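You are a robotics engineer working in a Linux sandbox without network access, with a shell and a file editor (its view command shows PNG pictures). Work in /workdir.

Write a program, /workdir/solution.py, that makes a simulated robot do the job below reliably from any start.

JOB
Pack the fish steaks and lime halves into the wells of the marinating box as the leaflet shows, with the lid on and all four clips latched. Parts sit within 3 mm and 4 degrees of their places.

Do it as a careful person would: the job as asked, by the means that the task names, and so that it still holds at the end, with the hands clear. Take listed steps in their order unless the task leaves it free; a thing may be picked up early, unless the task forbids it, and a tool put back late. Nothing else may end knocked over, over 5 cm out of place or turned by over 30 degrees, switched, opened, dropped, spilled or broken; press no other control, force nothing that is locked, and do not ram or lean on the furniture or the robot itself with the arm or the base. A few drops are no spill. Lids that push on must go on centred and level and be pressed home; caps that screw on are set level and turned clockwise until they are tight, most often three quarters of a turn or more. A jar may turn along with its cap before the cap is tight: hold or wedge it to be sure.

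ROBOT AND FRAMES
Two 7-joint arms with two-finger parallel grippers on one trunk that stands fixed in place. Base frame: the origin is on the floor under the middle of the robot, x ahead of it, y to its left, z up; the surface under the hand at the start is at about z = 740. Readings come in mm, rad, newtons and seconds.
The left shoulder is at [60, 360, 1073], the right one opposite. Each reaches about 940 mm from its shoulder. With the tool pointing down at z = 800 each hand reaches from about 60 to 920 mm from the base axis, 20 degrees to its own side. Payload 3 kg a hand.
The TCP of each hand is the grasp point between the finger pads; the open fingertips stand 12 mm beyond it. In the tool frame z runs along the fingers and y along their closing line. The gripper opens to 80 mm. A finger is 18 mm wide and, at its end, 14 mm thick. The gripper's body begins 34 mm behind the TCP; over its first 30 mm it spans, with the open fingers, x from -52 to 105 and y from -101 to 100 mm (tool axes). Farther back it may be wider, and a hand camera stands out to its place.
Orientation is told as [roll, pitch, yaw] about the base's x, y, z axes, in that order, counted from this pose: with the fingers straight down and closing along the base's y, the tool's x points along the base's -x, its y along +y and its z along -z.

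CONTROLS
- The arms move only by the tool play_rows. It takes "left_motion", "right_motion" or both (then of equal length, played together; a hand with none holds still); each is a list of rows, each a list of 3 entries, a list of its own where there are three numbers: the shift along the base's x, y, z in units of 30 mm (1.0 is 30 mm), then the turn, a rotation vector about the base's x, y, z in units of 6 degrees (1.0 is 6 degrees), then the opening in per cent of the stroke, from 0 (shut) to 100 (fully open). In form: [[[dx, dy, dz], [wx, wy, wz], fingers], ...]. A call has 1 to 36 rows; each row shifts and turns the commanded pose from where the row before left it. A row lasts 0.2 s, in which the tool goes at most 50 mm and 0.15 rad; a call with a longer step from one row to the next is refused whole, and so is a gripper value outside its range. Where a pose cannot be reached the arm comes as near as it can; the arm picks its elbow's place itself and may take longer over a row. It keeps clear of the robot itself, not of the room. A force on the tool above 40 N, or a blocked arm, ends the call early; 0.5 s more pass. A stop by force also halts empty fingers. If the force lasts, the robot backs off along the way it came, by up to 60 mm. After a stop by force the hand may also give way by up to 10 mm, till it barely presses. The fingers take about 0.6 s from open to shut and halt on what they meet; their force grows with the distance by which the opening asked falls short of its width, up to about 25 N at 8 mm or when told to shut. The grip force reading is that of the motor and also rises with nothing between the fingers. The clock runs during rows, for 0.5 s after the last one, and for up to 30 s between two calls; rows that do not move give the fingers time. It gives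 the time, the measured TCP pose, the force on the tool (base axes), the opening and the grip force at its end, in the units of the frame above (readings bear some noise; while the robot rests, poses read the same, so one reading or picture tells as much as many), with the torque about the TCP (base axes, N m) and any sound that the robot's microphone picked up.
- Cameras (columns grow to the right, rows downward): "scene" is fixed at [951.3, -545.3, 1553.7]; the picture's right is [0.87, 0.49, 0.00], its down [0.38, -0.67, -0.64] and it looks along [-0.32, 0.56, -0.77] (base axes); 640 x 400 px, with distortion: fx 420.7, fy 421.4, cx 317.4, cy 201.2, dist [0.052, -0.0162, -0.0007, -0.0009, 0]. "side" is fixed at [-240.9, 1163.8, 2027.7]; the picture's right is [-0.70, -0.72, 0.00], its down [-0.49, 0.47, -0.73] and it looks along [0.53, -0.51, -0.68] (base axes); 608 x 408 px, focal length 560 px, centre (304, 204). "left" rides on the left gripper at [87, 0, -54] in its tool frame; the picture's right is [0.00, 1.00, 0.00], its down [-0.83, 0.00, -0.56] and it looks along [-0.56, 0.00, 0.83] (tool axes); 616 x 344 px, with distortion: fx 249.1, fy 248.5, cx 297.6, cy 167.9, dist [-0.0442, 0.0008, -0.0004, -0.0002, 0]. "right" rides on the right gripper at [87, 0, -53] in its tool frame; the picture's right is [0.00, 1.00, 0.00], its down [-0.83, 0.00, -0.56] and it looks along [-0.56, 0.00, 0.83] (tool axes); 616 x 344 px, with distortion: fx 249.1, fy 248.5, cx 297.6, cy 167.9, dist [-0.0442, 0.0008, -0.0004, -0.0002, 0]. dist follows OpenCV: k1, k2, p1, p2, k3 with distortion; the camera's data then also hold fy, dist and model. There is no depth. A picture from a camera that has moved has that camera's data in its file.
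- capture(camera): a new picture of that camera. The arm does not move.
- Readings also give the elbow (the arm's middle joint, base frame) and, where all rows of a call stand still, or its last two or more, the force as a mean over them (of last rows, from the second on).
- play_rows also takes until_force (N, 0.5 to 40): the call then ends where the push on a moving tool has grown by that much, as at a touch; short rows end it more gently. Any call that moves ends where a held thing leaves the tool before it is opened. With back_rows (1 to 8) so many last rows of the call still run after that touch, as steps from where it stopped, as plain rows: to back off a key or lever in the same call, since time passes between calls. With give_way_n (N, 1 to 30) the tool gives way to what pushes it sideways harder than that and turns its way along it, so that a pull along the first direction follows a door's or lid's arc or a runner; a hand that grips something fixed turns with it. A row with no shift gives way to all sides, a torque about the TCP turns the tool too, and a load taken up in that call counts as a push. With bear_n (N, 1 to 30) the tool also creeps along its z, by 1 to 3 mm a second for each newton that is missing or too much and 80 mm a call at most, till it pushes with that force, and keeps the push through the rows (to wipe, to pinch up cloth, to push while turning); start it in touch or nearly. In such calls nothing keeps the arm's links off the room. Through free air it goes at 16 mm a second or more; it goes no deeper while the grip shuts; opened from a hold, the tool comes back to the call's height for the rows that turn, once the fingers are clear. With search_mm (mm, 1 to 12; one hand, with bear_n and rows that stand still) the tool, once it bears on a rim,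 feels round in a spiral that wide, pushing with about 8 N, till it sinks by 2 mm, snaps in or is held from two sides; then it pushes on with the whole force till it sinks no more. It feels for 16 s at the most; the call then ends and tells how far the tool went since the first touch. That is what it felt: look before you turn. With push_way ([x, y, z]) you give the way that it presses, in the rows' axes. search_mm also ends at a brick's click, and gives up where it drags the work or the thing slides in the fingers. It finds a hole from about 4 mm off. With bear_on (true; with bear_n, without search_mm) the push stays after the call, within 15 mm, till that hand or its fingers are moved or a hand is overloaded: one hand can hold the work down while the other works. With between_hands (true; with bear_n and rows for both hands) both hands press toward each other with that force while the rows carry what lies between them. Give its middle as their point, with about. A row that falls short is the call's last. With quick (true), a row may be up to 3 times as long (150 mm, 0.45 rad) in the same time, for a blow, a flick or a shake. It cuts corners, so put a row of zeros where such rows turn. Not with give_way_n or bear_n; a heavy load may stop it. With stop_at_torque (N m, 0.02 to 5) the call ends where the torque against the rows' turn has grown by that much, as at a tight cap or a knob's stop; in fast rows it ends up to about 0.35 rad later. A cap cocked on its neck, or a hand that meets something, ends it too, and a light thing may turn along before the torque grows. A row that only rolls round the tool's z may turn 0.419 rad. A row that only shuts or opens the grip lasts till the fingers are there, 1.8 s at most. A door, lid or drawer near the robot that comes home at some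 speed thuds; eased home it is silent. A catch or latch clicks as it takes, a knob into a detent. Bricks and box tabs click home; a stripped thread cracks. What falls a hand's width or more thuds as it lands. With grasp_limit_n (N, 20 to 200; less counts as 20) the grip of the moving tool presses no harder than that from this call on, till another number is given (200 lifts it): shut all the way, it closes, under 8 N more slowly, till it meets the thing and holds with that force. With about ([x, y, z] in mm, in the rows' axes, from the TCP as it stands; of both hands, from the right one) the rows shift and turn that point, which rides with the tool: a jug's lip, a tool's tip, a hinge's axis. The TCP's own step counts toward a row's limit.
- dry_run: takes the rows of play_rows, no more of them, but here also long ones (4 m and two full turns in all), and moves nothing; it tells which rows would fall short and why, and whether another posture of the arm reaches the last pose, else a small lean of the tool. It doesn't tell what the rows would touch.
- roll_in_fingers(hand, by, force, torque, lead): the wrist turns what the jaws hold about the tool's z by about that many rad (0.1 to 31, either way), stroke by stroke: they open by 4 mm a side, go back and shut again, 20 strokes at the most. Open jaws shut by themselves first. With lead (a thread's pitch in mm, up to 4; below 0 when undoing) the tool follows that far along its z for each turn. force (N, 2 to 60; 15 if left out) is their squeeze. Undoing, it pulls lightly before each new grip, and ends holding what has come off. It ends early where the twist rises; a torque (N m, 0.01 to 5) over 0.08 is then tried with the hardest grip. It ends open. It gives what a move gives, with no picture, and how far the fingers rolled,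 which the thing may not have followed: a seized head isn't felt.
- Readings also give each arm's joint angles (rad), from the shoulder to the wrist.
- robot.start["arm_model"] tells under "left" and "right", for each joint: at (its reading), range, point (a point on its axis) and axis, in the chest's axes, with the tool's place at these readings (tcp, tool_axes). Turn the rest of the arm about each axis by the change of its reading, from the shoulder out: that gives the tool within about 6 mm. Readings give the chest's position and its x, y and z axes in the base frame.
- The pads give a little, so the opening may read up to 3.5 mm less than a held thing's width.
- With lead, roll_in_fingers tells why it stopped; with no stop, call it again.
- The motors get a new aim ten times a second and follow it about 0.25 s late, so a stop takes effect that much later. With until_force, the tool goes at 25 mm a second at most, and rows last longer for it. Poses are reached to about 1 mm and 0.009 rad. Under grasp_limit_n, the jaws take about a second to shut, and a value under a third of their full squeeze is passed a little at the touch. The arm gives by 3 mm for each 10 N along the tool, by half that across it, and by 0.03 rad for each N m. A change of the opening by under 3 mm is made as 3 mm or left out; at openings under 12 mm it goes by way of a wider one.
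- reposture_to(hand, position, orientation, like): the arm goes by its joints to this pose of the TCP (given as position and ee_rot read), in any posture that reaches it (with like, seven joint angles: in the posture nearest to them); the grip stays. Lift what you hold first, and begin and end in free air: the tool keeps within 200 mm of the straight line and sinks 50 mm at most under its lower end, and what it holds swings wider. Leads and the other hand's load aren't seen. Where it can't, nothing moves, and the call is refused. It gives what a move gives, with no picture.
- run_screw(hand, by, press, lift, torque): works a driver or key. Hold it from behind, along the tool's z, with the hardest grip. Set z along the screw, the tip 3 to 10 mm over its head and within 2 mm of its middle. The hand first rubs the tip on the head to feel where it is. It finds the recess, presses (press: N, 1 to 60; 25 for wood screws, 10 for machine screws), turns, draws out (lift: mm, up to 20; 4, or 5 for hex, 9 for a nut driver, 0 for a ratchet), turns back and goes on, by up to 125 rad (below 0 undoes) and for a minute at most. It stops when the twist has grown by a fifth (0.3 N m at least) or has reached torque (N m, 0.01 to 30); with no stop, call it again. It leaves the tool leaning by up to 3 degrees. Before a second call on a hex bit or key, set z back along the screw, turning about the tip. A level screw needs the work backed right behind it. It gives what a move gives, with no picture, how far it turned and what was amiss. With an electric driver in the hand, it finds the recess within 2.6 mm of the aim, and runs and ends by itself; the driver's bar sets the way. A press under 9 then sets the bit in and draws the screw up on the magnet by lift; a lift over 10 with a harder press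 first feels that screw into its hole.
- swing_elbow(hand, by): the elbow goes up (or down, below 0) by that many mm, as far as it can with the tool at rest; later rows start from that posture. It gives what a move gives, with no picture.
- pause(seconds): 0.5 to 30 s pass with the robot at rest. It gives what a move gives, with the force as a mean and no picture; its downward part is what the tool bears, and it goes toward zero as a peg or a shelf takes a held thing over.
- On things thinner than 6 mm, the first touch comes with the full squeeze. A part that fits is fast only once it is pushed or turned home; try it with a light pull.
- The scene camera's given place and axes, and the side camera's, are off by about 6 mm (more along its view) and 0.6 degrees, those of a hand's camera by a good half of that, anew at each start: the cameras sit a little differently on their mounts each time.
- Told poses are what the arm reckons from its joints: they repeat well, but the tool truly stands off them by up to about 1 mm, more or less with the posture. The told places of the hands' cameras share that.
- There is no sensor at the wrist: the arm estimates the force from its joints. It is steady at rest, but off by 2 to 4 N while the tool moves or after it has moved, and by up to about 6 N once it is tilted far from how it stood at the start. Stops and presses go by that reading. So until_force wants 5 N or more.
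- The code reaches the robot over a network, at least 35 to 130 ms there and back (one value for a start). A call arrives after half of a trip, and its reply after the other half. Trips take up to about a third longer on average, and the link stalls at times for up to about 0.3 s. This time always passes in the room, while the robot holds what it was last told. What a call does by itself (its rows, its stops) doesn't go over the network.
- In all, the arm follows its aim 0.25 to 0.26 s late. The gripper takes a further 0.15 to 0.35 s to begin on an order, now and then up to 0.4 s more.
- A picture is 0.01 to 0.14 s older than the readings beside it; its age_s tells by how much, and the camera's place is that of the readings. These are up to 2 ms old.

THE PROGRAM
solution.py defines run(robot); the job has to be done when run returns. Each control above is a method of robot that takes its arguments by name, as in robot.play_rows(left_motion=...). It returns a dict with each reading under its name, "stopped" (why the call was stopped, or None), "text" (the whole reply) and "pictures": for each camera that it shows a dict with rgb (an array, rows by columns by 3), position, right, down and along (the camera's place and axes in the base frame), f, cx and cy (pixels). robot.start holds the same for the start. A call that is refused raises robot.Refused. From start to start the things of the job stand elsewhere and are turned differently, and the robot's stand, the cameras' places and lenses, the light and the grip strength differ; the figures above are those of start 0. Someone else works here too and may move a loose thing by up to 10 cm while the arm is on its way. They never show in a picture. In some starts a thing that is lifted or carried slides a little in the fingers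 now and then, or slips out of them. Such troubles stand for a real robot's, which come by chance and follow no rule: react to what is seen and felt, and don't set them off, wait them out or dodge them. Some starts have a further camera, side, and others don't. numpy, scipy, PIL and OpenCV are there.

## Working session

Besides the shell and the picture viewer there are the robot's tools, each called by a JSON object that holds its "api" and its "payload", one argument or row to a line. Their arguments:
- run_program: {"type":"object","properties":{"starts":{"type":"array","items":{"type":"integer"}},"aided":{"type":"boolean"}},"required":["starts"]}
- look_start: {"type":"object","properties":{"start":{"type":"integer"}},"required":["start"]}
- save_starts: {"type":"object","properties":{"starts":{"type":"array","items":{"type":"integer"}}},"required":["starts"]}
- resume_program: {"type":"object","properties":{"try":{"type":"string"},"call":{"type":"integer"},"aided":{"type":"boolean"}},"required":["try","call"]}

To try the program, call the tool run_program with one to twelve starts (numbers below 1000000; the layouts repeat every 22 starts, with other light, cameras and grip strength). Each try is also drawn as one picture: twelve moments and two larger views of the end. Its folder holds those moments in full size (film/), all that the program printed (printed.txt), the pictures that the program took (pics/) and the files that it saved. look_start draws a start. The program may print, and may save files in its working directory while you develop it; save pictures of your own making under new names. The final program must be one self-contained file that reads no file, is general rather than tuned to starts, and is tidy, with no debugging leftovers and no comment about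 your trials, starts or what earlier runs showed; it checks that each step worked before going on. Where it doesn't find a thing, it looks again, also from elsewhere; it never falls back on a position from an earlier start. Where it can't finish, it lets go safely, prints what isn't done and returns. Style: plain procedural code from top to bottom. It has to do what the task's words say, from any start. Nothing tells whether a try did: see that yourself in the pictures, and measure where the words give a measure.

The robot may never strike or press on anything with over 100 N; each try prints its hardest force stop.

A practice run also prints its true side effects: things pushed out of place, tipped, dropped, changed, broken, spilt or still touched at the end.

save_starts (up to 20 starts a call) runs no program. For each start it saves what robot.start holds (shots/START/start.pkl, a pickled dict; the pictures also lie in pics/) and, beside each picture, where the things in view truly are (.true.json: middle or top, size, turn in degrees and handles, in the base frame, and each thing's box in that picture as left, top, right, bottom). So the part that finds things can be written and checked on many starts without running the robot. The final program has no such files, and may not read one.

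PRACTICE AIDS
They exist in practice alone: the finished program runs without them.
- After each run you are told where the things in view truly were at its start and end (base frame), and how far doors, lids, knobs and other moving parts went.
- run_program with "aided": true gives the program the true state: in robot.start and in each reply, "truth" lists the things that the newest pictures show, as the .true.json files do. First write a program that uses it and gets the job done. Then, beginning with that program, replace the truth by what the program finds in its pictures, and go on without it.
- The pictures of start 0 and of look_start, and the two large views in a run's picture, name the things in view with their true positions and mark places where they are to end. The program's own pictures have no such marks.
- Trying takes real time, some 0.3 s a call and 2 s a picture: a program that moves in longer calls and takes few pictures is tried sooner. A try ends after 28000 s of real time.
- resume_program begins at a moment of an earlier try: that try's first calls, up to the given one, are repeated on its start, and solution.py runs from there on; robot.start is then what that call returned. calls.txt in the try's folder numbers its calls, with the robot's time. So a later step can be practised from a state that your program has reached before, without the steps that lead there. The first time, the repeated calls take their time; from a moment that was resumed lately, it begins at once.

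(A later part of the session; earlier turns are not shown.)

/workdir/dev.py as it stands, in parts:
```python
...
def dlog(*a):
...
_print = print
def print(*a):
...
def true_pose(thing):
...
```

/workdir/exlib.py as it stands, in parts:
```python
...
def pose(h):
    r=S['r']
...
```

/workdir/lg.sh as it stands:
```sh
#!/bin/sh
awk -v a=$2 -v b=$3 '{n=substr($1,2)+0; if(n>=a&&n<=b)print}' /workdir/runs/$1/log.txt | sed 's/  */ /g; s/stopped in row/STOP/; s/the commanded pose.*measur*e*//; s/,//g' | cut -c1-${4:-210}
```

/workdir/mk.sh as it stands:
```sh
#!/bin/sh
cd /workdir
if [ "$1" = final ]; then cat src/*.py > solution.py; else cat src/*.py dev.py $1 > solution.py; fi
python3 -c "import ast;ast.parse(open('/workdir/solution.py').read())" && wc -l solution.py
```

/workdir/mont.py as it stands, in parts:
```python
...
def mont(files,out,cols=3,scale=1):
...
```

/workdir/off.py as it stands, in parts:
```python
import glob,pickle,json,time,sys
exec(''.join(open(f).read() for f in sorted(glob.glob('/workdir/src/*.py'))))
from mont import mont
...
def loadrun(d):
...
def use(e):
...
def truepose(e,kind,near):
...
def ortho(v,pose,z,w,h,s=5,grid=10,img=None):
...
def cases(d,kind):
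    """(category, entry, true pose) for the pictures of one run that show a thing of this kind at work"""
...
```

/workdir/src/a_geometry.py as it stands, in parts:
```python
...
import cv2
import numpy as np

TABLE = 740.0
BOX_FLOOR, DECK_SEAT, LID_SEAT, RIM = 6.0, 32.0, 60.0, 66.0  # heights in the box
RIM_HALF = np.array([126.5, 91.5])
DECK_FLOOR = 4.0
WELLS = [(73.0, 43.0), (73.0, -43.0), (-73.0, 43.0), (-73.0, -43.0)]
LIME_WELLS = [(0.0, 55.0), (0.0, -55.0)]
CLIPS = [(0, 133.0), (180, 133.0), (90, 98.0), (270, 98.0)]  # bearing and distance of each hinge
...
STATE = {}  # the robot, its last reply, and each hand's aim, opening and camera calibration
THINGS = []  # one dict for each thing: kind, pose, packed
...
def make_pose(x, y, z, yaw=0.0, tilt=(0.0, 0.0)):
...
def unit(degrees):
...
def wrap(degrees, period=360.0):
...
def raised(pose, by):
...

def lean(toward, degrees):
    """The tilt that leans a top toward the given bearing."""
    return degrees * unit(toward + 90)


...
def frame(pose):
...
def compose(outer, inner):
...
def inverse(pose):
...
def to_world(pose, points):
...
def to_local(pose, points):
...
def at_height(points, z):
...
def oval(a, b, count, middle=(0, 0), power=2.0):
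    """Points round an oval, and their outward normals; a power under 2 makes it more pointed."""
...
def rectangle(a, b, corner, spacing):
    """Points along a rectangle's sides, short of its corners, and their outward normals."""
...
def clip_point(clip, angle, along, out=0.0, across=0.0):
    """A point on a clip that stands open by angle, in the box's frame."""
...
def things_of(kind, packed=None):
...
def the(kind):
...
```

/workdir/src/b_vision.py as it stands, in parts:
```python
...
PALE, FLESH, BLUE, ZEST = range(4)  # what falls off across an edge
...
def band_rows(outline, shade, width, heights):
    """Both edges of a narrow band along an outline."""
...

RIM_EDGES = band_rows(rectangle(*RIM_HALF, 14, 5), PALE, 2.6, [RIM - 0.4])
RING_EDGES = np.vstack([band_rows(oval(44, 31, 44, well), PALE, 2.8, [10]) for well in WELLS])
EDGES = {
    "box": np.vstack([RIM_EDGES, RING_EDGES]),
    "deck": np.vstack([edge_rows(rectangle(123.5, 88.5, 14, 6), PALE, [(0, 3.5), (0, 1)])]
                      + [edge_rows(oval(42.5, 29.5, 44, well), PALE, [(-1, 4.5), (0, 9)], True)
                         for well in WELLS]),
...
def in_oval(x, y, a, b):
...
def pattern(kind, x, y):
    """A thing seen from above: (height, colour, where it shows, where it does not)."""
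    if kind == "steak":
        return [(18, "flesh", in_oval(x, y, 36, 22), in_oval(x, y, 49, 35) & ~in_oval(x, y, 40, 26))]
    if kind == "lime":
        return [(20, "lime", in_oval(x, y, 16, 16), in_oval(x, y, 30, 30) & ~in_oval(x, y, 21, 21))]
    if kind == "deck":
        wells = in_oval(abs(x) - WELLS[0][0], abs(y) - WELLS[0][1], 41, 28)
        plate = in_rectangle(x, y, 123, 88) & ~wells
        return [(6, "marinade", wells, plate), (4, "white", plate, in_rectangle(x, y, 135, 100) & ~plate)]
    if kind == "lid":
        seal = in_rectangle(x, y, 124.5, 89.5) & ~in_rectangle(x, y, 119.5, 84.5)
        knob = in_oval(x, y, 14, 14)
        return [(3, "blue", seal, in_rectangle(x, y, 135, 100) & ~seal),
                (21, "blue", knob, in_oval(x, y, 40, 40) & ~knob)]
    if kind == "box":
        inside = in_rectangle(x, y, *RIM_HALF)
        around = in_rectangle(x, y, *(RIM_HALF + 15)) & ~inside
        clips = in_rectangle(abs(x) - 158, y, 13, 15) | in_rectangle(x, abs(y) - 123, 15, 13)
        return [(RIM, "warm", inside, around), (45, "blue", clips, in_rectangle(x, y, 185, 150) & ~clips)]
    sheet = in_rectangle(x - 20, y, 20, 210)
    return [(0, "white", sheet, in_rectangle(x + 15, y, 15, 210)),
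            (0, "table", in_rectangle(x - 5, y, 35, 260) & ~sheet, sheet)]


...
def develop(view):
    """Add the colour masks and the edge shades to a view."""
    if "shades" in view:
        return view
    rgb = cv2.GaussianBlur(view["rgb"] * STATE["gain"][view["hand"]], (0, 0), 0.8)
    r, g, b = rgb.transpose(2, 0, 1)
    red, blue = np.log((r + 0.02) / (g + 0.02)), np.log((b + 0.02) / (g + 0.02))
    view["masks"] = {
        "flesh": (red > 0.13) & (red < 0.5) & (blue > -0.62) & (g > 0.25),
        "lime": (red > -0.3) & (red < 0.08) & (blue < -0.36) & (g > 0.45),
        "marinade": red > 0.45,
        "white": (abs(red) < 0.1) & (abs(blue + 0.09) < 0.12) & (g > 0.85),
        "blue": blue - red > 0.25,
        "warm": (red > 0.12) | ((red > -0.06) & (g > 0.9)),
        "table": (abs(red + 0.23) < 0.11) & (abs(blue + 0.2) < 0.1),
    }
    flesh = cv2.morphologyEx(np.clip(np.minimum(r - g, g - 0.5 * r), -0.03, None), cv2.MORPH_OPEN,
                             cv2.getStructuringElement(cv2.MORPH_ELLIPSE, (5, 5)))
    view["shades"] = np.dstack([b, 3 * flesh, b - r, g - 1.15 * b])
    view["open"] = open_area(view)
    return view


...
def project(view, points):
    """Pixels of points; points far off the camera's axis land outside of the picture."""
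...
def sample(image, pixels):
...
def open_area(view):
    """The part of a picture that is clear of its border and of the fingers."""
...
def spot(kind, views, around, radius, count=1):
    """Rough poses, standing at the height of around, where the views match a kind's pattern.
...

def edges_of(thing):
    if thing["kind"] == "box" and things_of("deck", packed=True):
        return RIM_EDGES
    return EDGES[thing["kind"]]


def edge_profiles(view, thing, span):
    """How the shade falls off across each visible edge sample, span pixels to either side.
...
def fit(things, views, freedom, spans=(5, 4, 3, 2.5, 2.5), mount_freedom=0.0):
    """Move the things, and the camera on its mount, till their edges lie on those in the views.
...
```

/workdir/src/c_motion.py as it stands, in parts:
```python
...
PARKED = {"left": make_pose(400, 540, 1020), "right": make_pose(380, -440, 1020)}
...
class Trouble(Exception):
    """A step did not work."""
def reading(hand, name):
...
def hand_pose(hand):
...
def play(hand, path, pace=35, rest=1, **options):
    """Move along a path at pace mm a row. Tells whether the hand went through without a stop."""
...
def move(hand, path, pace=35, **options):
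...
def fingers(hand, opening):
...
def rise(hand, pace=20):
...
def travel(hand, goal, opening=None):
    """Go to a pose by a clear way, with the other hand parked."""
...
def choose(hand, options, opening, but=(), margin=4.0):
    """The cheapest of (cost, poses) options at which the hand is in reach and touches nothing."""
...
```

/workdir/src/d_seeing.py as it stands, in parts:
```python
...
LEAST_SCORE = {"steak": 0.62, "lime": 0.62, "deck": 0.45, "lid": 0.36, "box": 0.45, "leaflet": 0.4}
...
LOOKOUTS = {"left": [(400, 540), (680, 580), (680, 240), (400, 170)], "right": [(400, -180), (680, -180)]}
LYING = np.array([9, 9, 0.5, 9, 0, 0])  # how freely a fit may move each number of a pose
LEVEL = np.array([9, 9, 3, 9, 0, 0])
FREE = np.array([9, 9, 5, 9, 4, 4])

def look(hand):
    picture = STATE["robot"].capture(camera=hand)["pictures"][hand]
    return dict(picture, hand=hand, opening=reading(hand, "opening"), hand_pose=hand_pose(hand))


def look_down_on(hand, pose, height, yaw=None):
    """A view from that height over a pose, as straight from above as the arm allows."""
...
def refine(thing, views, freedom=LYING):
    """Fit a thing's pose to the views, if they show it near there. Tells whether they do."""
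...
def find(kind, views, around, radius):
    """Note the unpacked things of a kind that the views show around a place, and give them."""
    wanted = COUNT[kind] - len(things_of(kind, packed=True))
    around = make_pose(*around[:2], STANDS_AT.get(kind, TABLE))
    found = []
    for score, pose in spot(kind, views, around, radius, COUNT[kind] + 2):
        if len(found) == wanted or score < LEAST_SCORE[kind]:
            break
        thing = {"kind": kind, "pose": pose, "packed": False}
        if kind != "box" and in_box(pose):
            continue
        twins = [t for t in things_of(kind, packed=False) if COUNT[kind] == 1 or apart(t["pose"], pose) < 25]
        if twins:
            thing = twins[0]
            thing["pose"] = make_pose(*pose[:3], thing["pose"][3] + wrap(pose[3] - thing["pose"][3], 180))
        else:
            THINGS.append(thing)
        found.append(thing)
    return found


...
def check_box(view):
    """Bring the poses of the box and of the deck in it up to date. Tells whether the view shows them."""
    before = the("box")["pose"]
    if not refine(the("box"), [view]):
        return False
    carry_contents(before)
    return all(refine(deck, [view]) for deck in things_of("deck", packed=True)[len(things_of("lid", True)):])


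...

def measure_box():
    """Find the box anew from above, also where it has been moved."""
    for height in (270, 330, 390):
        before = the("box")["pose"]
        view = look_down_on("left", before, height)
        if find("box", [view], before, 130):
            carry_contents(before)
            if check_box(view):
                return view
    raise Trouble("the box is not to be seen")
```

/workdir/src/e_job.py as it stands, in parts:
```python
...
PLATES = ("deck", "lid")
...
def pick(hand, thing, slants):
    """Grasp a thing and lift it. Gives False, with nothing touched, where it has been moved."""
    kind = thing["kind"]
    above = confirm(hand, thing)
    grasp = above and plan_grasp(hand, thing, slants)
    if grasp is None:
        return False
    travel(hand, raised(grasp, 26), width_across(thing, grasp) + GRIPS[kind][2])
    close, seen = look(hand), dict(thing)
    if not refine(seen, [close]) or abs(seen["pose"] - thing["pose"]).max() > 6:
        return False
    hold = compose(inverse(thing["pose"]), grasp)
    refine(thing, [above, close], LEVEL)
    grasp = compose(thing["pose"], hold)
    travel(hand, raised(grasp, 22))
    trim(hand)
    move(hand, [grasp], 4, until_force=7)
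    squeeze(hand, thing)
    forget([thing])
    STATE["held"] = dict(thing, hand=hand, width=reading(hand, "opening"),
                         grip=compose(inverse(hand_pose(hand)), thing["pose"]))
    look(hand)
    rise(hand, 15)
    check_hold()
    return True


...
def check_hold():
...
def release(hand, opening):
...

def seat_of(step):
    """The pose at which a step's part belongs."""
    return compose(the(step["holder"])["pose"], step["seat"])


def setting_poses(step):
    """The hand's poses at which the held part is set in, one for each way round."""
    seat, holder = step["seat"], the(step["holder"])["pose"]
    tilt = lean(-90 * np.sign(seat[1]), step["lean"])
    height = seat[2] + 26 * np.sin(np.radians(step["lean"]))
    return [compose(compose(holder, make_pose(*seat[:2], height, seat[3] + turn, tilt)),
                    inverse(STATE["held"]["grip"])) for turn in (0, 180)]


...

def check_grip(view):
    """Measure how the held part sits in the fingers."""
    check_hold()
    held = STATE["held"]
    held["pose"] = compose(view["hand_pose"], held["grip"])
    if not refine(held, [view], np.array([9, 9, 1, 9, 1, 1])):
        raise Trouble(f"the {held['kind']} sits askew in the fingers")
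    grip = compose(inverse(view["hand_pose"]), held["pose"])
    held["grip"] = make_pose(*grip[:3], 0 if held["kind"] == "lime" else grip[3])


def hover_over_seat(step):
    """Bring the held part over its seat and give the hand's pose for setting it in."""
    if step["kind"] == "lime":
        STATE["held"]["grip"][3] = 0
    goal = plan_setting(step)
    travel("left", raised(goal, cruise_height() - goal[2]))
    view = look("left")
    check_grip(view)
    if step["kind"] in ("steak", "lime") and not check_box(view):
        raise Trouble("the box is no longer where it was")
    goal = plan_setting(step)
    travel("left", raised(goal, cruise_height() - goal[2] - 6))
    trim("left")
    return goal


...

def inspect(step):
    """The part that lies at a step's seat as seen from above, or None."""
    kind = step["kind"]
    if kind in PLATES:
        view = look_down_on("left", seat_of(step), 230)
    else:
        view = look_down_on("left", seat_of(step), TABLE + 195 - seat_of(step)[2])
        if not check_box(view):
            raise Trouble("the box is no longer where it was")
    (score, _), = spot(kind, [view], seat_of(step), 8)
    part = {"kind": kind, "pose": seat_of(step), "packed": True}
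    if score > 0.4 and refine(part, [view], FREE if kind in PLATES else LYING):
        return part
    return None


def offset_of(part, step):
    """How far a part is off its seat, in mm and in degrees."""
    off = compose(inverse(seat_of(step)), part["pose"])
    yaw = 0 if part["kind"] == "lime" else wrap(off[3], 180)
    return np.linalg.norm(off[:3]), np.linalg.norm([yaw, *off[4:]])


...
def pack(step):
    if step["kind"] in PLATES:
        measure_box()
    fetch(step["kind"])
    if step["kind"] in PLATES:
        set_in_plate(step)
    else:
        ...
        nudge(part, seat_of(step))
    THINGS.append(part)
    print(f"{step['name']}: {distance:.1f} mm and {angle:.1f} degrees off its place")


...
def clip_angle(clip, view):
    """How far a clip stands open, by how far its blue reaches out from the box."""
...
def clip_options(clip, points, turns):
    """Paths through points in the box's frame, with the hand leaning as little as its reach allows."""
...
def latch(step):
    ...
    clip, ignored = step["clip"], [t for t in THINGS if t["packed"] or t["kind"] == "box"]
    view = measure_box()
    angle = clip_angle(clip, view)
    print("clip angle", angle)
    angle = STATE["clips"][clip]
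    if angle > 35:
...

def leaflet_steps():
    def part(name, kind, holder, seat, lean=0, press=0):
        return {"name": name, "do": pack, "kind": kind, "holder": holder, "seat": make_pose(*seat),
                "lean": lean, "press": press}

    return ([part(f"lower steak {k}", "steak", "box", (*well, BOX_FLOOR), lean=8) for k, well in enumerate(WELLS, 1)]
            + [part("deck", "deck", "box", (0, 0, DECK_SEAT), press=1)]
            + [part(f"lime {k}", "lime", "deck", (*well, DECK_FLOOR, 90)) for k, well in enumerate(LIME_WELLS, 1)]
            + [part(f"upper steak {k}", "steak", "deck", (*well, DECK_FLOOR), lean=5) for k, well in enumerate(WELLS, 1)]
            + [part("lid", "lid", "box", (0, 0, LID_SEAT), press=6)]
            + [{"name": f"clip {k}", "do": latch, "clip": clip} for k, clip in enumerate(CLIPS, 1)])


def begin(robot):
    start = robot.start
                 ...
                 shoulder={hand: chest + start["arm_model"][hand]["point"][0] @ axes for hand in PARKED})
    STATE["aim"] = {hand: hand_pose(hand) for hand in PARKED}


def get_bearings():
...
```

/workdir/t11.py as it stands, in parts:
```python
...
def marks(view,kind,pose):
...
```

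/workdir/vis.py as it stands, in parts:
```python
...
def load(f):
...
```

```bash
cd /workdir && cat > t12.py <<'E'
from off import *
for d in ['11_0','11_1','11_2']:
    R=loadrun(d); A=[];B=[];V=[]
    for n,e in R.items():
        v=e['view']
        if v['hand']!='left': continue
        hp=v['hand_pose']; A.append(np.hstack([frame(hp)[:3,:3],np.eye(3)])); B.append(v['position']-hp[:3]); V.append(v)
    A=np.vstack(A);B=np.concatenate(B); x=np.linalg.lstsq(A,B,rcond=None)[0]; r=(B-A@x).reshape(-1,3)
    print(d,x,r.std(0))
    m0=STATE['mount']['left'].copy()
    loc=np.mean([to_local(v['hand_pose'],v['position']) for v in V],0)
    for mode in ('told','fromtcp'):
        def U(e):
            v=use(e)
            if mode=='fromtcp': v['position']=to_world(v['hand_pose'],loc)
            return v
        cal=[e for e in R.values() if 'calibrate' in e['stack'] and e['view']['hand']=='left']
        views=[U(e) for e in cal]; box=the('box'); STATE['mount']['left'][:]=0
        print(mode,fit([box],views,LYING,(10,8,6,4,3,2.5,2.5),1),STATE['mount']['left'],box['pose']-truepose(cal[-1],'box',box['pose']))
        E=[]
        for n,e in R.items():
            if 'inspect' in e['stack'] and not any(t['kind']=='deck' and t['packed'] for t in e['things']):
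                v=U(e); b=the('box'); p=truepose(e,'box',b['pose'])
                if p is None: continue
                refine(b,[v]); E.append((b['pose']-p)[:3])
        E=np.array(E); print('  box',len(E),E.mean(0),E.std(0))
        E=[]
        for cat,e,p in cases(d,'steak') if 0 else []: pass
E
python3 t12.py
```

```text
11_0 [-86.65   0.01  53.59   0.55  -0.4   -0.68] [0.17 0.15 0.16]
told [(np.float64(0.8391467281637359), np.float64(4.984195402298851))] [-1.38  1.86 -2.56 -0.12  0.06  0.05] [  0.58  -0.55  -0.09 180.33   0.     0.  ]
  box 12 [ 0.34 -0.43  0.25] [0.45 0.14 0.33]
fromtcp [(np.float64(0.8413932066781807), np.float64(4.991379310344827))] [-1.48  1.87 -2.64 -0.13  0.09 -0.04] [  0.16  -0.16  -0.07 180.24   0.     0.  ]
  box 12 [-0.22  0.03  0.31] [0.29 0.19 0.33]
11_1 [-86.62   0.    53.59   0.32   0.81  -0.82] [0.15 0.16 0.14]
told [(np.float64(0.897887323943662), np.float64(4.896551724137931))] [ 1.76  1.51 -0.84  0.16 -0.01 -0.  ] [ 0.52  0.77 -0.08 -0.65  0.    0.  ]
  box 16 [0.65 0.65 0.  ] [0.28 0.22 0.23]
fromtcp [(np.float64(0.8947522720609792), np.float64(4.900862068965517))] [ 1.63  1.47 -0.71  0.24  0.05 -0.02] [ 0.26 -0.   -0.08 -0.69  0.    0.  ]
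  box 16 [ 0.35 -0.09 -0.05] [0.32 0.24 0.25]
11_2 [-86.61   0.    53.48  -0.79   0.    -0.66] [0.15 0.16 0.16]
told [(np.float64(0.8936807427373465), np.float64(4.797413793103448))] [ 1.18 -0.05  1.15 -0.37  0.04  0.01] [-1.21  0.18  0.01 -0.02  0.    0.  ]
  box 16 [-0.99  0.1   0.21] [0.33 0.24 0.42]
fromtcp [(np.float64(0.8858679414400956), np.float64(4.808908045977011))] [ 1.65  0.13  1.11 -0.28  0.06  0.01] [-0.42  0.23  0.01 -0.03  0.    0.  ]
  box 16 [-0.1   0.09  0.3 ] [0.33 0.27 0.42]
```

```bash
cd /workdir && ./lg.sh 011_start0 578 604 170 | grep -v "move travel\|move rise"; echo; ./lg.sh 011_start2 558 600 170 | grep -v "move travel\|move rise"
```

```text
[579] spot box 0.44@[741 188 62]
[581] spot box 0.50@[741 185 62]
[581] fit check_box box [743.8 192.7 740.7 62.3 0. 0. ] 0.74 0.84 ERR [1.8 3.7 0.7] 0.3 tilt 0.0
[581] PRINT clip angle 0
[583] move latch l 9 [821.3 340.6 789.2] [ 0. -0.3 -117.7] F [-0.6 0.8 1.7] op 45.9 0.1 t 1225.8 
[584] fingers latch l 5 [821.1 340.7 788.9] [ 0. -0.3 -117.7] F [-0.9 1.2 2.7] op 32.0 12.0 t 1227.7 
[585] latch run l 13 [812.2 324.5 809.1] [ 0. -0.1 -117.6] F [-2.0 4.6 1.5] op 32.0 12.5 t 1230.9 
[586] fingers release l 5 [811.7 323.2 809.1] [ 0. -0.1 -117.6] F [-0.4 1.8 1.7] op 45.9 0.0 t 1232.9 
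[589] move latch l 8 [827.8 353.4 806.5] [ 0. -0.1 -117.6] F [0.3 1.2 2.5] op 0.0 17.7 t 1238.8 
[590] latch run l 14 [817.5 334.1 807.4] [ -0.1 -0.2 -117.6] F [0.7 1.0 2.6] op 0.0 17.4 t 1242.1 STOP 14 (left hand): the force on the tool changed by as much as was ask
[591] latch run l 4 [827.6 354.2 807.3] [ 0.2 0.2 -117.6] F [0.0 -0.1 2.1] op 0.0 17.2 t 1243.5 
[592] PRINT clip 1: latched
[594] spot box 0.41@[740 186 62]
[596] spot box 0.47@[740 186 62]
[596] fit check_box box [739.3 184. 740.7 62.3 0. 0. ] 0.67 1.00 ERR [-2.7 -5. 0.7] 0.3 tilt 0.0
[596] PRINT clip angle 20
[598] move latch l 9 [661.4 36.6 789.4] [ 0.2 0. -117.5] F [-1.2 1.6 2.2] op 45.6 0.1 t 1256.8 
[599] fingers latch l 5 [661.6 36.6 789.6] [ 0.2 0. -117.5] F [-0.3 1.0 2.7] op 32.0 10.3 t 1258.8 
[600] latch run l 13 [670.4 53.7 809.6] [ 0. -0.1 -117.6] F [-2.9 -0.7 2.7] op 32.0 10.7 t 1262.0 
[601] fingers release l 5 [670.7 54.2 809.7] [ 0.3 0.3 -117.6] F [-0.2 0.5 2.1] op 45.9 0.0 t 1263.9 
[604] move latch l 8 [655.5 24.3 807.4] [ 0.3 0.3 -117.6] F [-0.1 0.4 1.8] op 0.0 18.7 t 1269.9 

[560] spot lid 0.86@[492 289 26]
[560] fit inspect lid [492.8 288.9 801.2 26.7 0.2 0. ] 0.81 0.91 ERR [-1.2 -0.2 1.2] -0.3 tilt 0.0
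[560] RESULT lid est [ 0.1 -0.4 1.4 -0.3 0.2 -0. ] true [0. 0. 0.] 0.0 tilt 0.0
[560] PRINT lid: 1.5 mm and 0.3 degrees off its place
[562] spot box 0.51@[492 286 26]
[562] fit check_box box [492.4 289.2 740.3 27. 0. 0. ] 0.95 0.84 ERR [-1.6 0.2 0.3] -0.0 tilt 0.0
[562] PRINT clip angle 30
[564] move latch l 9 [641.6 364.9 787.6] [ 0.2 0. 27.1] F [0.4 0.1 2.6] op 46.1 0.0 t 1161.3 
[565] fingers latch l 5 [641.8 364.6 787.9] [ 0.1 -0.1 27. ] F [2.2 -1.7 2.4] op 32.0 19.5 t 1163.3 
[566] latch run l 13 [624.8 356.1 807.0] [ 0.1 -0.3 26.9] F [3.9 -2.0 -2.5] op 32.0 19.7 t 1166.5 
[567] fingers release l 5 [624.8 356.1 807.0] [ 0. -0.3 26.9] F [0.8 -0.6 1.0] op 46.1 0.0 t 1168.8 
[570] move latch l 8 [654.0 371.7 805.8] [ 0.1 -0.1 27.3] F [-0.2 0.3 2.0] op 0.0 29.5 t 1175.0 
[571] latch run l 13 [639.9 364.0 806.4] [ 0.1 0. 27.3] F [0.9 1.3 1.0] op 0.0 29.0 t 1177.5 STOP 10 (left hand): the force on the tool changed by as much as was asked; t
[572] latch run l 3 [653.9 371.6 805.2] [ 0.1 -0.1 26.8] F [0.4 0.8 1.8] op 0.0 29.6 t 1178.7 
[573] PRINT clip 1: the clip did not click
[575] spot box 0.45@[492 289 26]
[575] fit check_box box [487.6 287.1 740.1 26.8 0. 0. ] 0.95 0.70 ERR [-6.4 -1.9 0.1] -0.2 tilt 0.0
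[589] spot deck
[589] spot lid 0.34@[453 387 12] 0.32@[546 192 92]
[589] spot lime 0.63@[1116 -111 0] 0.55@[1068 -51 0]
[589] spot steak 0.43@[459 189 30] 0.41@[1092 -72 90] 0.37@[420 336 30] 0.36@[1050 -21 90] 0.34@[597 273 60] 0.30@[423 267 20]
[591] spot box 0.43@[490 293 26]
[593] spot box 0.50@[493 287 28]
[593] fit check_box box [492.2 289.6 740.2 27.1 0. 0. ] 0.96 0.91 ERR [-1.8 0.6 0.2] 0.1 tilt 0.0
[593] PRINT clip angle 10
[595] move latch l 9 [641.3 366.2 786.9] [-0.1 0. 26.7] F [1.3 0.0 3.1] op 45.6 0.0 t 1226.0 
[596] fingers latch l 5 [641.3 366.2 786.9] [-0.1 0. 26.7] F [1.3 0.0 3.2] op 27.5 0.0 t 1228.0 
[597] latch run l 13 [630.7 360.9 803.7] [-0.1 -0.1 26.9] F [0.9 1.2 1.9] op 27.5 0.1 t 1230.8 STOP 11 (left hand): the force on the tool changed by as much as was asked;
[598] fingers release l 5 [630.7 360.9 803.7] [-0.1 -0.1 26.9] F [1.0 0.9 2.0] op 45.6 0.0 t 1232.8 
```

```bash
cd /workdir && cat > t13.py <<'E'
from off import *
ims=[]
for d,ns in (('11_0',[581,596]),('11_2',[562,593])):
    R=loadrun(d)
    ns=ns+[max(n for n,e in R.items() if 'measure_box' in e['stack'])]
    for n in ns:
        e=R[n]; v=use(e); p=truepose(e,'box',the('box')['pose'])
        ims.append(ortho(v,p,66,190,150,1.6,grid=0))
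mont(ims,'tmp/m.png',3)
E
python3 t13.py; grep -n "heard" runs/011_start*/log.txt | sed 's/\(^[^ ]*\).*heard/\1 heard/' | cut -c1-120; sed -n 590,592p runs/011_start0/calls.txt | cut -c1-200
```

```text
runs/011_start0/log.txt:743:[590] heard: click 
runs/011_start0/log.txt:761:[605] heard: click 
runs/011_start0/log.txt:781:[622] heard: click 
runs/011_start1/log.txt:801:[616] heard: click 
runs/011_start2/log.txt:771:[597] heard: click 
590 1242.1 s play_rows
591 1243.5 s play_rows
592 1244.9 s play_rows
```

View /workdir/tmp/m.png

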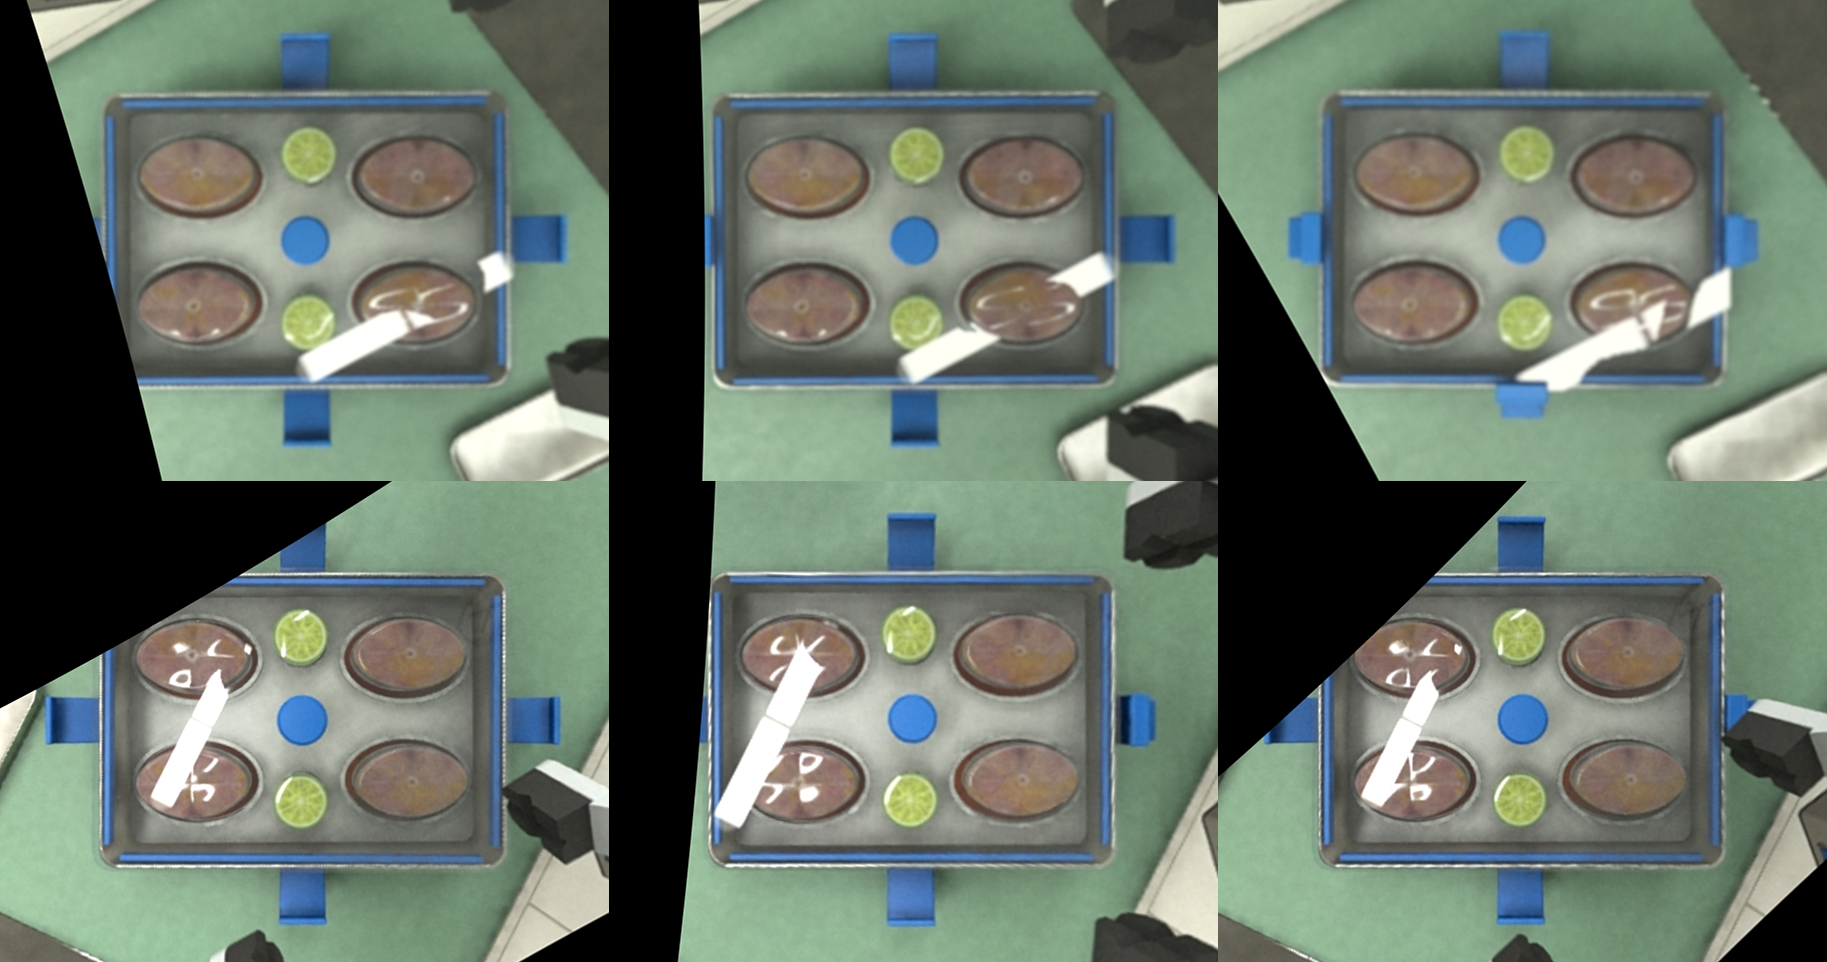

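```bash
cd /workdir && cp -r src src_v1 && python3 - <<'E'
import re
def sub(f,a,b,n=1):
    s=open(f).read(); assert a in s,(f,a); open(f,'w').write(s.replace(a,b,n))
A,B,C,D,J=['src/'+x for x in('a_geometry.py','b_vision.py','c_motion.py','d_seeing.py','e_job.py')]
sub(A,"import numpy as np\n","import numpy as np\nfrom scipy.optimize import minimize\n")
sub(B,'''    view["open"] = open_area(view)
''','''    view["tints"] = np.dstack([np.log(g + 0.02), 2 * red, blue])
    view["open"] = open_area(view)
''')
s=open(B).read().rstrip('\n')+'''


# ---------------------------------------------------------------- knowing a piece of food again

FACES = {"steak": (33, 20, 17.8), "lime": (16.5, 16.5, 20)}  # half length, half width and height


def marks_of(view, kind, pose):
    """The fine pattern on the top of a piece of food, and where it shows without glare."""
    a, b, top = FACES[kind]
    grid = np.moveaxis(np.mgrid[-a:a:0.8, -b:b:0.8], 0, -1)
    pixels = project(view, to_world(pose, at_height(grid, top)))
    tints = sample(develop(view)["tints"], pixels)
    face = in_oval(grid[..., 0], grid[..., 1], a, b)
    glare = np.clip((tints[..., 0] - np.median(tints[face, 0]) - 0.3) / 0.2, 0, 1)
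    shown = (face * sample(view["open"], pixels) * (1 - cv2.dilate(glare, np.ones((5, 5)))))[..., None]
    blurred = cv2.GaussianBlur(np.dstack([tints * shown, shown]), (0, 0), 5)
    return np.tanh((tints - blurred[..., :3] / (blurred[..., 3:] + 1e-3)) / 0.06), shown


def match_marks(thing, marks, view, freedom):
    """Move a piece of food till its known marks lie on those in the view. Tells whether they do."""
    free = np.eye(6)[freedom > 0]

    def mismatch(change):
        seen, shown = marks_of(view, thing["kind"], thing["pose"] + change @ free)
        weights = shown * marks[1]
        power = np.sqrt((weights * seen ** 2).sum() * (weights * marks[0] ** 2).sum())
        return 0.002 * ((change / (free @ freedom)) ** 2).sum() - (weights * seen * marks[0]).sum() / (power + 20)

    starts = sorted(np.array(list(itertools.product(range(-6, 7, 2), repeat=len(free)))), key=mismatch)[:4]
    simplex = np.vstack([np.zeros(len(free)), np.eye(len(free))])
    best = min((minimize(mismatch, start, method="Nelder-Mead",
                         options={"initial_simplex": start + simplex, "xatol": 0.05, "fatol": 0.001})
                for start in starts), key=lambda result: result.fun)
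    if best.fun < -0.45:
        thing["pose"] = thing["pose"] + best.x @ free
    return best.fun < -0.45


'''
open(B,'w').write(s)
sub(D,'''    return dict(picture, hand=hand, opening=reading(hand, "opening"), hand_pose=hand_pose(hand))
''','''    return dict(picture, hand=hand, opening=reading(hand, "opening"), hand_pose=hand_pose(hand),
                position=to_world(hand_pose(hand), STATE["camera"][hand]))
''')
sub(J,'''    STATE["aim"] = {hand: hand_pose(hand) for hand in PARKED}
''','''    STATE["aim"] = {hand: hand_pose(hand) for hand in PARKED}
    STATE["camera"] = {hand: to_local(hand_pose(hand), start["pictures"][hand]["position"]) for hand in PARKED}
''')
E
cat > t14.py <<'E'
from off import *
kind='steak'
for d in ['11_0']:
    for cat,e,p in cases(d,kind):
        if e['view']['hand']!='left': continue
        v=use(e); hp=v['hand_pose']; v['position']=to_world(hp,[-86.6,0,53])
        if cat=='ref':
            g0=compose(inverse(hp),p); ref=marks_of(v,kind,p)
        if cat=='hover':
            t=dict(kind=kind,pose=compose(hp,g0),packed=False); t0=time.time()
            ok=match_marks(t,ref,v,np.array([9,9,9,9,0,0]))
            ch=compose(inverse(hp),t['pose'])-g0; ch[3]=wrap(ch[3])
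            print(d,v['n'],ok,ch[:4].round(1),round(time.time()-t0,1))
E
python3 t14.py; grep -h "dry_run" -A3 runs/*/printed.txt | head -12 | cut -c1-400; grep -l dry_run runs/*/solution.py *.py
```

```text
11_0 48 True [ 0.1 -0.2  0.  -0.3] 1.7
11_0 75 True [ 0.4 -0.1 -0.3 -0.1] 1.7
11_0 119 True [ 0.8  0.1 -2.5  2.7] 1.8
11_0 171 True [ 0.1 -0.  -3.1  3.6] 1.9
11_0 359 True [ 0.4  0.  -0.4  0. ] 1.7
11_0 401 True [-0.1 -0.1  0.2 -0. ] 1.8
11_0 480 True [ 0.3  0.3 -0.   0. ] 1.8
11_0 539 True [ 0.1  0.1 -0.   0.1] 1.8
runs/008_start0/solution.py
ex5.py
```

```bash
cd /workdir && cat > ed.py <<'E'
import re
A,B,C,D,J=['/workdir/src/'+x for x in('a_geometry.py','b_vision.py','c_motion.py','d_seeing.py','e_job.py')]
def sub(f,a,b,n=1):
    s=open(f).read(); assert a in s,(f,a); open(f,'w').write(s.replace(a,b,n))
def setdef(f,name,text):
    """replace a top-level def (text may be empty)"""
    s=open(f).read(); m=re.search(r'^def %s\(.*?\n(?=\n\n\S|\n*\Z)'%name,s,re.S|re.M); assert m,name
    if text: s=s[:m.start()]+text.strip('\n')+'\n'+s[m.end():]
    else: s=s[:m.start()]+s[m.end()+2:]
    open(f,'w').write(s)
E
python3 - <<'E'
exec(open('/workdir/ed.py').read())
sub(B,'''    starts = sorted(np.array(list(itertools.product(range(-6, 7, 2), repeat=len(free)))), key=mismatch)[:4]
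''','''    shifts = itertools.product(*[range(-6, 7, 2) if k < 3 else [0] for k in np.flatnonzero(freedom)])
    starts = sorted(np.array(list(shifts)), key=mismatch)[:4]
''')
sub(B,'''def edges_of(thing):
    if thing["kind"] == "box" and things_of("deck", packed=True):
        return RIM_EDGES
    return EDGES[thing["kind"]]


''','')
sub(B,'edges_of(thing)','EDGES[thing["kind"]]',9)
sub(B,'''RIM_EDGES = band_rows(rectangle(*RIM_HALF, 14, 5), PALE, 2.6, [RIM - 0.4])
RING_EDGES = np.vstack([band_rows(oval(44, 31, 44, well), PALE, 2.8, [10]) for well in WELLS])
EDGES = {
    "box": np.vstack([RIM_EDGES, RING_EDGES]),
''','''EDGES = {
    "box": np.vstack([band_rows(rectangle(*RIM_HALF, 14, 5), PALE, 2.6, [RIM - 0.4])]
                     + [band_rows(oval(44, 31, 44, well), PALE, 2.8, [10]) for well in WELLS]),
''')
sub(B,'''    return [(good[owner == k].sum() / max((owner == k).sum(), 1), (owner == k).sum() / len(EDGES[thing["kind"]]))
            for k, thing in enumerate(things)]''','''    counts = np.bincount(owner, minlength=len(things))
    return [(good[owner == k].sum() / max(counts[k], 1), counts[k] / len(EDGES[thing["kind"]]))
            for k, thing in enumerate(things)]''')
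sub(D,"LYING = np.array([9, 9, 0.5, 9, 0, 0])","LYING = np.array([9, 9, 0, 9, 0, 0])")
setdef(D,'check_box','''
def box_top():
    """What shows of the box from above: the lid or the deck once they are in, else the box itself."""
    return (things_of("box") + things_of("deck", packed=True) + things_of("lid", packed=True))[-1]


def shift_box(before, after):
    """Move the box and all in it as one of its parts has moved."""
    for thing in things_of("box") + [t for t in THINGS if t["packed"]]:
        thing["pose"] = compose(after, compose(inverse(before), thing["pose"]))


def check_box(view):
    """Bring the box's pose up to date. Tells whether the view shows it near where it was."""
    seen = dict(box_top())
    if not refine(seen, [view]):
        return False
    shift_box(box_top()["pose"], seen["pose"])
    return True
''')
setdef(D,'carry_contents','')
setdef(D,'measure_box','''
def measure_box():
    """Find the box anew from above, also where it has been moved."""
    part = (things_of("box") + things_of("lid", packed=True))[-1]
    for height in (280, 340, 400):
        view = look_down_on("left", the("box")["pose"], height)
        (score, pose), = spot(part["kind"], [view], part["pose"], 130)
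        if score > LEAST_SCORE[part["kind"]]:
            shift_box(part["pose"], same_way_round(pose, part["pose"]))
            if check_box(view):
                return
    raise Trouble("the box is not to be seen")
''')
sub(A,'''def lean(toward, degrees):''','''def same_way_round(pose, other):
    return make_pose(*pose[:3], other[3] + wrap(pose[3] - other[3], 180), pose[4:])


def lean(toward, degrees):''')
sub(D,'''make_pose(*pose[:3], thing["pose"][3] + wrap(pose[3] - thing["pose"][3], 180))''','''same_way_round(pose, thing["pose"])''')
sub(J,'''    look(hand)
    rise(hand, 15)
''','''    if kind in FACES:
        STATE["held"]["marks"] = marks_of(look(hand), kind, thing["pose"])
        STATE["face"] = marks_of(above, kind, thing["pose"])
    rise(hand, 15)
''')
setdef(J,'seat_of','''
def seat_of(step):
    """The pose at which a step's part belongs. Parts on the deck split its play in the box."""
    holders = [the("box")["pose"]]
    if step["kind"] in FACES:
        holders += [raised(deck["pose"], -DECK_SEAT) for deck in things_of("deck", packed=True)]
    return compose(np.mean(holders, 0), step["seat"])
''')
setdef(J,'setting_poses','''
def setting_poses(step):
    """The hand's poses at which the held part is set in, leaning away from the wall; one for each way round."""
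    tilt = lean(-90 * np.sign(step["seat"][1]), step["lean"])
    parts = [make_pose(0, 0, 26 * np.sin(np.radians(step["lean"])), turn, tilt) for turn in (0, 180)]
    return [compose(compose(seat_of(step), part), inverse(STATE["held"]["grip"])) for part in parts]
''')
setdef(J,'check_grip','''
def check_grip(view):
    """Measure how the held part sits in the fingers."""
    check_hold()
    held = STATE["held"]
    held["pose"] = compose(view["hand_pose"], held["grip"])
    if not (match_marks(held, held["marks"], view, LEVEL) if "marks" in held else refine(held, [view], FREE)):
        raise Trouble(f"the {held['kind']} sits askew in the fingers")
    held["grip"] = make_pose(*compose(inverse(view["hand_pose"]), held["pose"])[:4])
''')
sub(D,"LEVEL = np.array([9, 9, 3, 9, 0, 0])","LEVEL = np.array([9, 9, 5, 9, 0, 0])")
sub(J,'''    if step["kind"] == "lime":
        STATE["held"]["grip"][3] = 0
''','')
sub(J,'''    travel(hand, raised(grasp, 26), width_across''','''    if kind == "lime":
        thing["pose"][3] = grasp[3]
    travel(hand, raised(grasp, 26), width_across''')
sub(J,'if step["kind"] in ("steak", "lime") and not check_box(view):','if step["kind"] in FACES and not check_box(view):')
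setdef(J,'inspect','''
def inspect(step):
    """The part that lies at a step's seat as seen from above, or None."""
    kind = step["kind"]
    view = look_down_on("left", seat_of(step), 230 if kind in PLATES else TABLE + 195 - seat_of(step)[2])
    if kind in FACES and not check_box(view):
        raise Trouble("the box is no longer where it was")
    (score, pose), = spot(kind, [view], seat_of(step), 12)
    part = {"kind": kind, "pose": same_way_round(pose, seat_of(step)), "packed": True}
    if score < 0.4 or not refine(part, [view], FREE if kind in PLATES else LYING):
        return None
    if kind == "steak":
        for trial in (part, dict(part, pose=part["pose"] + make_pose(0, 0, 0, 180))):
            if match_marks(trial, STATE["face"], view, LYING):
                return trial
    return part
''')
sub(J,'''    return np.linalg.norm(off[:3]), np''','''    return np.linalg.norm(off[:2]), np''')
sub(J,'''    THINGS.append(part)
    print(f"{step['name']}:''','''    THINGS.append(dict(part, pose=make_pose(*part["pose"][:2], seat_of(step)[2], part["pose"][3])))
    print(f"{step['name']}:''')
setdef(J,'leaflet_steps','''
def leaflet_steps():
    def parts(name, kind, places, height, yaw=0, lean=0, press=0):
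        return [{"name": f"{name} {k}" if len(places) > 1 else name, "do": pack, "kind": kind,
                 "seat": make_pose(*place, height, yaw), "lean": lean, "press": press}
                for k, place in enumerate(places, 1)]

    return (parts("lower steak", "steak", WELLS, BOX_FLOOR, lean=8)
            + parts("deck", "deck", [(0, 0)], DECK_SEAT, press=1)
            + parts("lime half", "lime", LIME_WELLS, DECK_FLOOR, yaw=90)
            + parts("upper steak", "steak", WELLS, DECK_FLOOR, lean=5)
            + parts("lid", "lid", [(0, 0)], LID_SEAT, press=6)
            + [{"name": f"clip {k}", "do": latch, "clip": clip} for k, clip in enumerate(CLIPS, 1)])
''')
sub(A,"BOX_FLOOR, DECK_SEAT, LID_SEAT, RIM = 6.0, 32.0, 60.0, 66.0","BOX_FLOOR, DECK_SEAT, DECK_FLOOR, LID_SEAT, RIM = 6.0, 32.0, 36.0, 60.0, 66.0")
sub(A,"DECK_FLOOR = 4.0\n","")
sub(J,'''    view = measure_box()
    angle = clip_angle(clip, view)
    print("clip angle", angle)
''','''    measure_box()
''')
V='/workdir/dev.py'
sub(V,'step["holder"]','"box"',9)
E
cat > res.py <<'E'

# ---- resume harness
def restore(robot, folder, call):
    begin(robot)
    L = pickle.load(open(f"/workdir/runs/{folder}/log.pkl", "rb"))
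    e = [e for e in L["log"] if e["view"]["n"] <= call][-1]
    STATE.update({k: L["state"][k] for k in ("mount", "gain", "table", "camera", "face") if k in L["state"]})
    THINGS[:] = e["things"]; STATE["held"] = e["held"]; DEV["n"] = call
    for h in PARKED: STATE["opening"][h] = float(reading(h, "opening"))
E
cat > x1.py <<'E'
def _run(robot):
    far = robot.start["left_position"][0] > 600
    restore(robot, *(("011_start1", CALL1) if robot.start["t"] > 1170 else ("011_start2", 562)))
    lid = the("lid"); lid["pose"] = make_pose(*lid["pose"][:2], 800, lid["pose"][3])
    r = robot.dry_run(left_motion=[[[1,0,0],[0,0,0],100],[[30,0,0],[0,0,0],100]])
    _print({k: str(v)[:500] for k, v in r.items() if k in ("text", "stopped")}, list(r))
    r = robot.dry_run(left_motion=[[[1,0,0],[0,0,0],100]])
    _print(r["text"][:300])
    ignored = [t for t in THINGS if t["packed"] or t["kind"] == "box"]
    for k, clip in enumerate(CLIPS):
        measure_box()
        spot_ = lambda: make_pose(*to_world(the("box")["pose"], clip_point(clip, 0, 33)))
        look_down_on("left", spot_(), 150)
        end = (24, 24, 12, -4)[k]
        arc = [clip_point(clip, a, 36, 0) + (0, 0, 3) for a in np.linspace(70, end, 9)]
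        path = choose("left", clip_options(clip, arc, (0, 180)), 46, ignored)
        travel("left", raised(path[0], 35), 46)
        move("left", path[:1], 5, until_force=8)
        fingers("left", 28)
        play("left", path[1:], 4, until_force=12)
        release("left", 46)
        look_down_on("left", spot_(), 150)
        line = [clip_point(clip, 0, 33, out) for out in (48, 36, 34, 32, 30, 28, 26, 24)]
        path = choose("left", clip_options(clip, line, (0, 180)), 0, ignored)
        travel("left", raised(path[0], 30), 0)
        move("left", path[:1], 5, until_force=8)
        for p in (path[1:] if k != 1 else path[-1:]):
            play("left", [p], 2, rest=3)
            b = true_pose(the("box")); u = unit(the("box")["pose"][3] + clip[0])
            dlog("PUSH", k, f"d {(hand_pose('left')[:2] - the('box')['pose'][:2]) @ u - clip[1]:.1f} F {reading('left', 'ft_force')[:2] @ u:.1f} {reading('left', 'ft_force')[2]:.1f}", "box", b is not None and ((b[:2] - the("box")["pose"][:2]) @ u).round(1), STATE["clicks"])
        play("left", path[:1], 8)
        rise("left")
        look_down_on("left", spot_(), 150)
E
grep -n "PRINT lid" -A3 runs/011_start1/log.txt | cut -c1-150
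```

```text
756:[575] PRINT lid: 1.2 mm and 0.3 degrees off its place
757-[576]    move travel l 3 [743.6, 219.4, 923.9] [  0.2  25.  -88.4] F [0.3, -0.2, -0.3] op 79.6 0.0 t 1208.3  
758-[577] spot box 0.41@[742, 275, 46]
759-[578]    move travel l 4 [743.8, 219.8, 983.7] [  0.2  25.  -88.4] F [0.4, -1.4, -1.6] op 79.6 0.1 t 1210.2  
```

```bash
cd /workdir && sed -i 's/CALL1/577/' x1.py && cat res.py x1.py > extra.py && ./mk.sh extra.py
```

```text
1349 solution.py
```

{"api": "resume_program", "payload": {
  "try": "runs/011_start2",
  "call": 562,
  "aided": true
}}

```text
start 2: the program ran to its end; ended at 1154 s after 0 calls; force stops 0; side effects: none; picture: runs/012_start2/film.png
truly, at the start (base frame, mm): steel marinating box middle [494.0, 289.0, 773.0], turned 27.0 degrees; white upper deck middle [351.0, 603.0, 755.0], turned -112.0 degrees; clear box lid middle [654.0, 608.0, 756.0], turned 1.0 degrees; turmeric rubbed fish steak middle [249.0, -4.0, 751.0], turned 93.0 degrees; turmeric rubbed fish steak middle [281.0, -181.0, 751.0], turned 89.0 degrees; turmeric rubbed fish steak middle [368.0, -99.0, 751.0], turned 107.0 degrees; turmeric rubbed fish steak middle [517.0, -248.0, 749.0], turned -73.0 degrees; turmeric rubbed fish steak middle [618.0, -56.0, 749.0], turned 52.0 degrees; turmeric rubbed fish steak middle [603.0, 88.0, 749.0], turned 23.0 degrees; turmeric rubbed fish steak middle [734.0, -103.0, 749.0], turned -71.0 degrees; turmeric rubbed fish steak middle [395.0, 91.0, 749.0], turned 166.0 degrees; lime half middle [259.0, 179.0, 754.0], turned -90.0 degrees; lime half middle [259.0, 111.0, 754.0], turned -90.0 degrees; right box clip middle [634.0, 360.0, 781.0], turned to 70.0 degrees (shut 0.0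, open 70.0); leaflet middle [812.0, 241.0, 873.0], turned -90.0 degrees; front box clip middle [549.0, 180.0, 781.0], turned to 70.0 degrees (shut 0.0, open 70.0)
truly, at the end (base frame, mm): steel marinating box middle [494.0, 289.0, 773.0], turned 27.0 degrees; white upper deck middle [493.0, 289.0, 787.0], turned -153.0 degrees; clear box lid middle [494.0, 289.0, 816.0], turned 27.0 degrees; turmeric rubbed fish steak middle [541.0, 361.0, 755.0], turned -155.0 degrees; turmeric rubbed fish steak middle [410.0, 294.0, 755.0], turned 26.0 degrees; turmeric rubbed fish steak middle [578.0, 283.0, 755.0], turned -154.0 degrees; turmeric rubbed fish steak middle [537.0, 361.0, 785.0], turned 27.0 degrees; turmeric rubbed fish steak middle [449.0, 218.0, 755.0], turned 26.0 degrees; turmeric rubbed fish steak middle [447.0, 218.0, 785.0], turned -153.0 degrees; turmeric rubbed fish steak middle [577.0, 286.0, 785.0], turned 29.0 degrees; turmeric rubbed fish steak middle [409.0, 293.0, 785.0], turned 28.0 degrees; lime half middle [468.0, 337.0, 786.0], turned 178.0 degrees; lime half middle [517.0, 241.0, 786.0], turned -93.0 degrees; front box clip middle [549.0, 180.0, 781.0], turned to 70.0 degrees (shut 0.0, open 70.0); right box clip middle [634.0, 360.0, 781.0], turned to 70.0 degrees (shut 0.0, open 70.0); back box clip middle [439.0, 398.0, 781.0], turned to 70.0 degrees (shut 0.0, open 70.0)
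truly, parts that move: right box clip turns from 0 (shut) to 70 (open) degrees: 70 at the start, 70 to 70 on the way, 70 at the end; front box clip turns from 0 (shut) to 70 (open) degrees: 70 at the start, 70 to 70 on the way, 70 at the end; back box clip turns from 0 (shut) to 70 (open) degrees: 70 at the start, 70 to 70 on the way, 70 at the end; left box clip turns from 0 (shut) to 70 (open) degrees: 70 at the start, 70 to 70 on the way, 70 at the end
Traceback (most recent call last):
  File "solution.py", line 1301, in run
    _run(Spy(robot))
    ~~~~^^^^^^^^^^^^
  File "solution.py", line 1319, in _run
    restore(robot, *(("011_start1", 577) if robot.start["t"] > 1170 else ("011_start2", 562)))
    ~~~~~~~^^^^^^^^^^^^^^^^^^^^^^^^^^^^^^^^^^^^^^^^^^^^^^^^^^^^^^^^^^^^^^^^^^^^^^^^^^^^^^^^^^^
  File "solution.py", line 1311, in restore
    begin(robot)
    ~~~~~^^^^^^^
  File "solution.py", line 1172, in begin
    STATE["camera"] = {hand: to_local(hand_pose(hand), start["pictures"][hand]["position"]) for hand in PARKED}
                                                       ~~~~~~~~~~~~~~~~~^^^^^^
KeyError: 'right'
```

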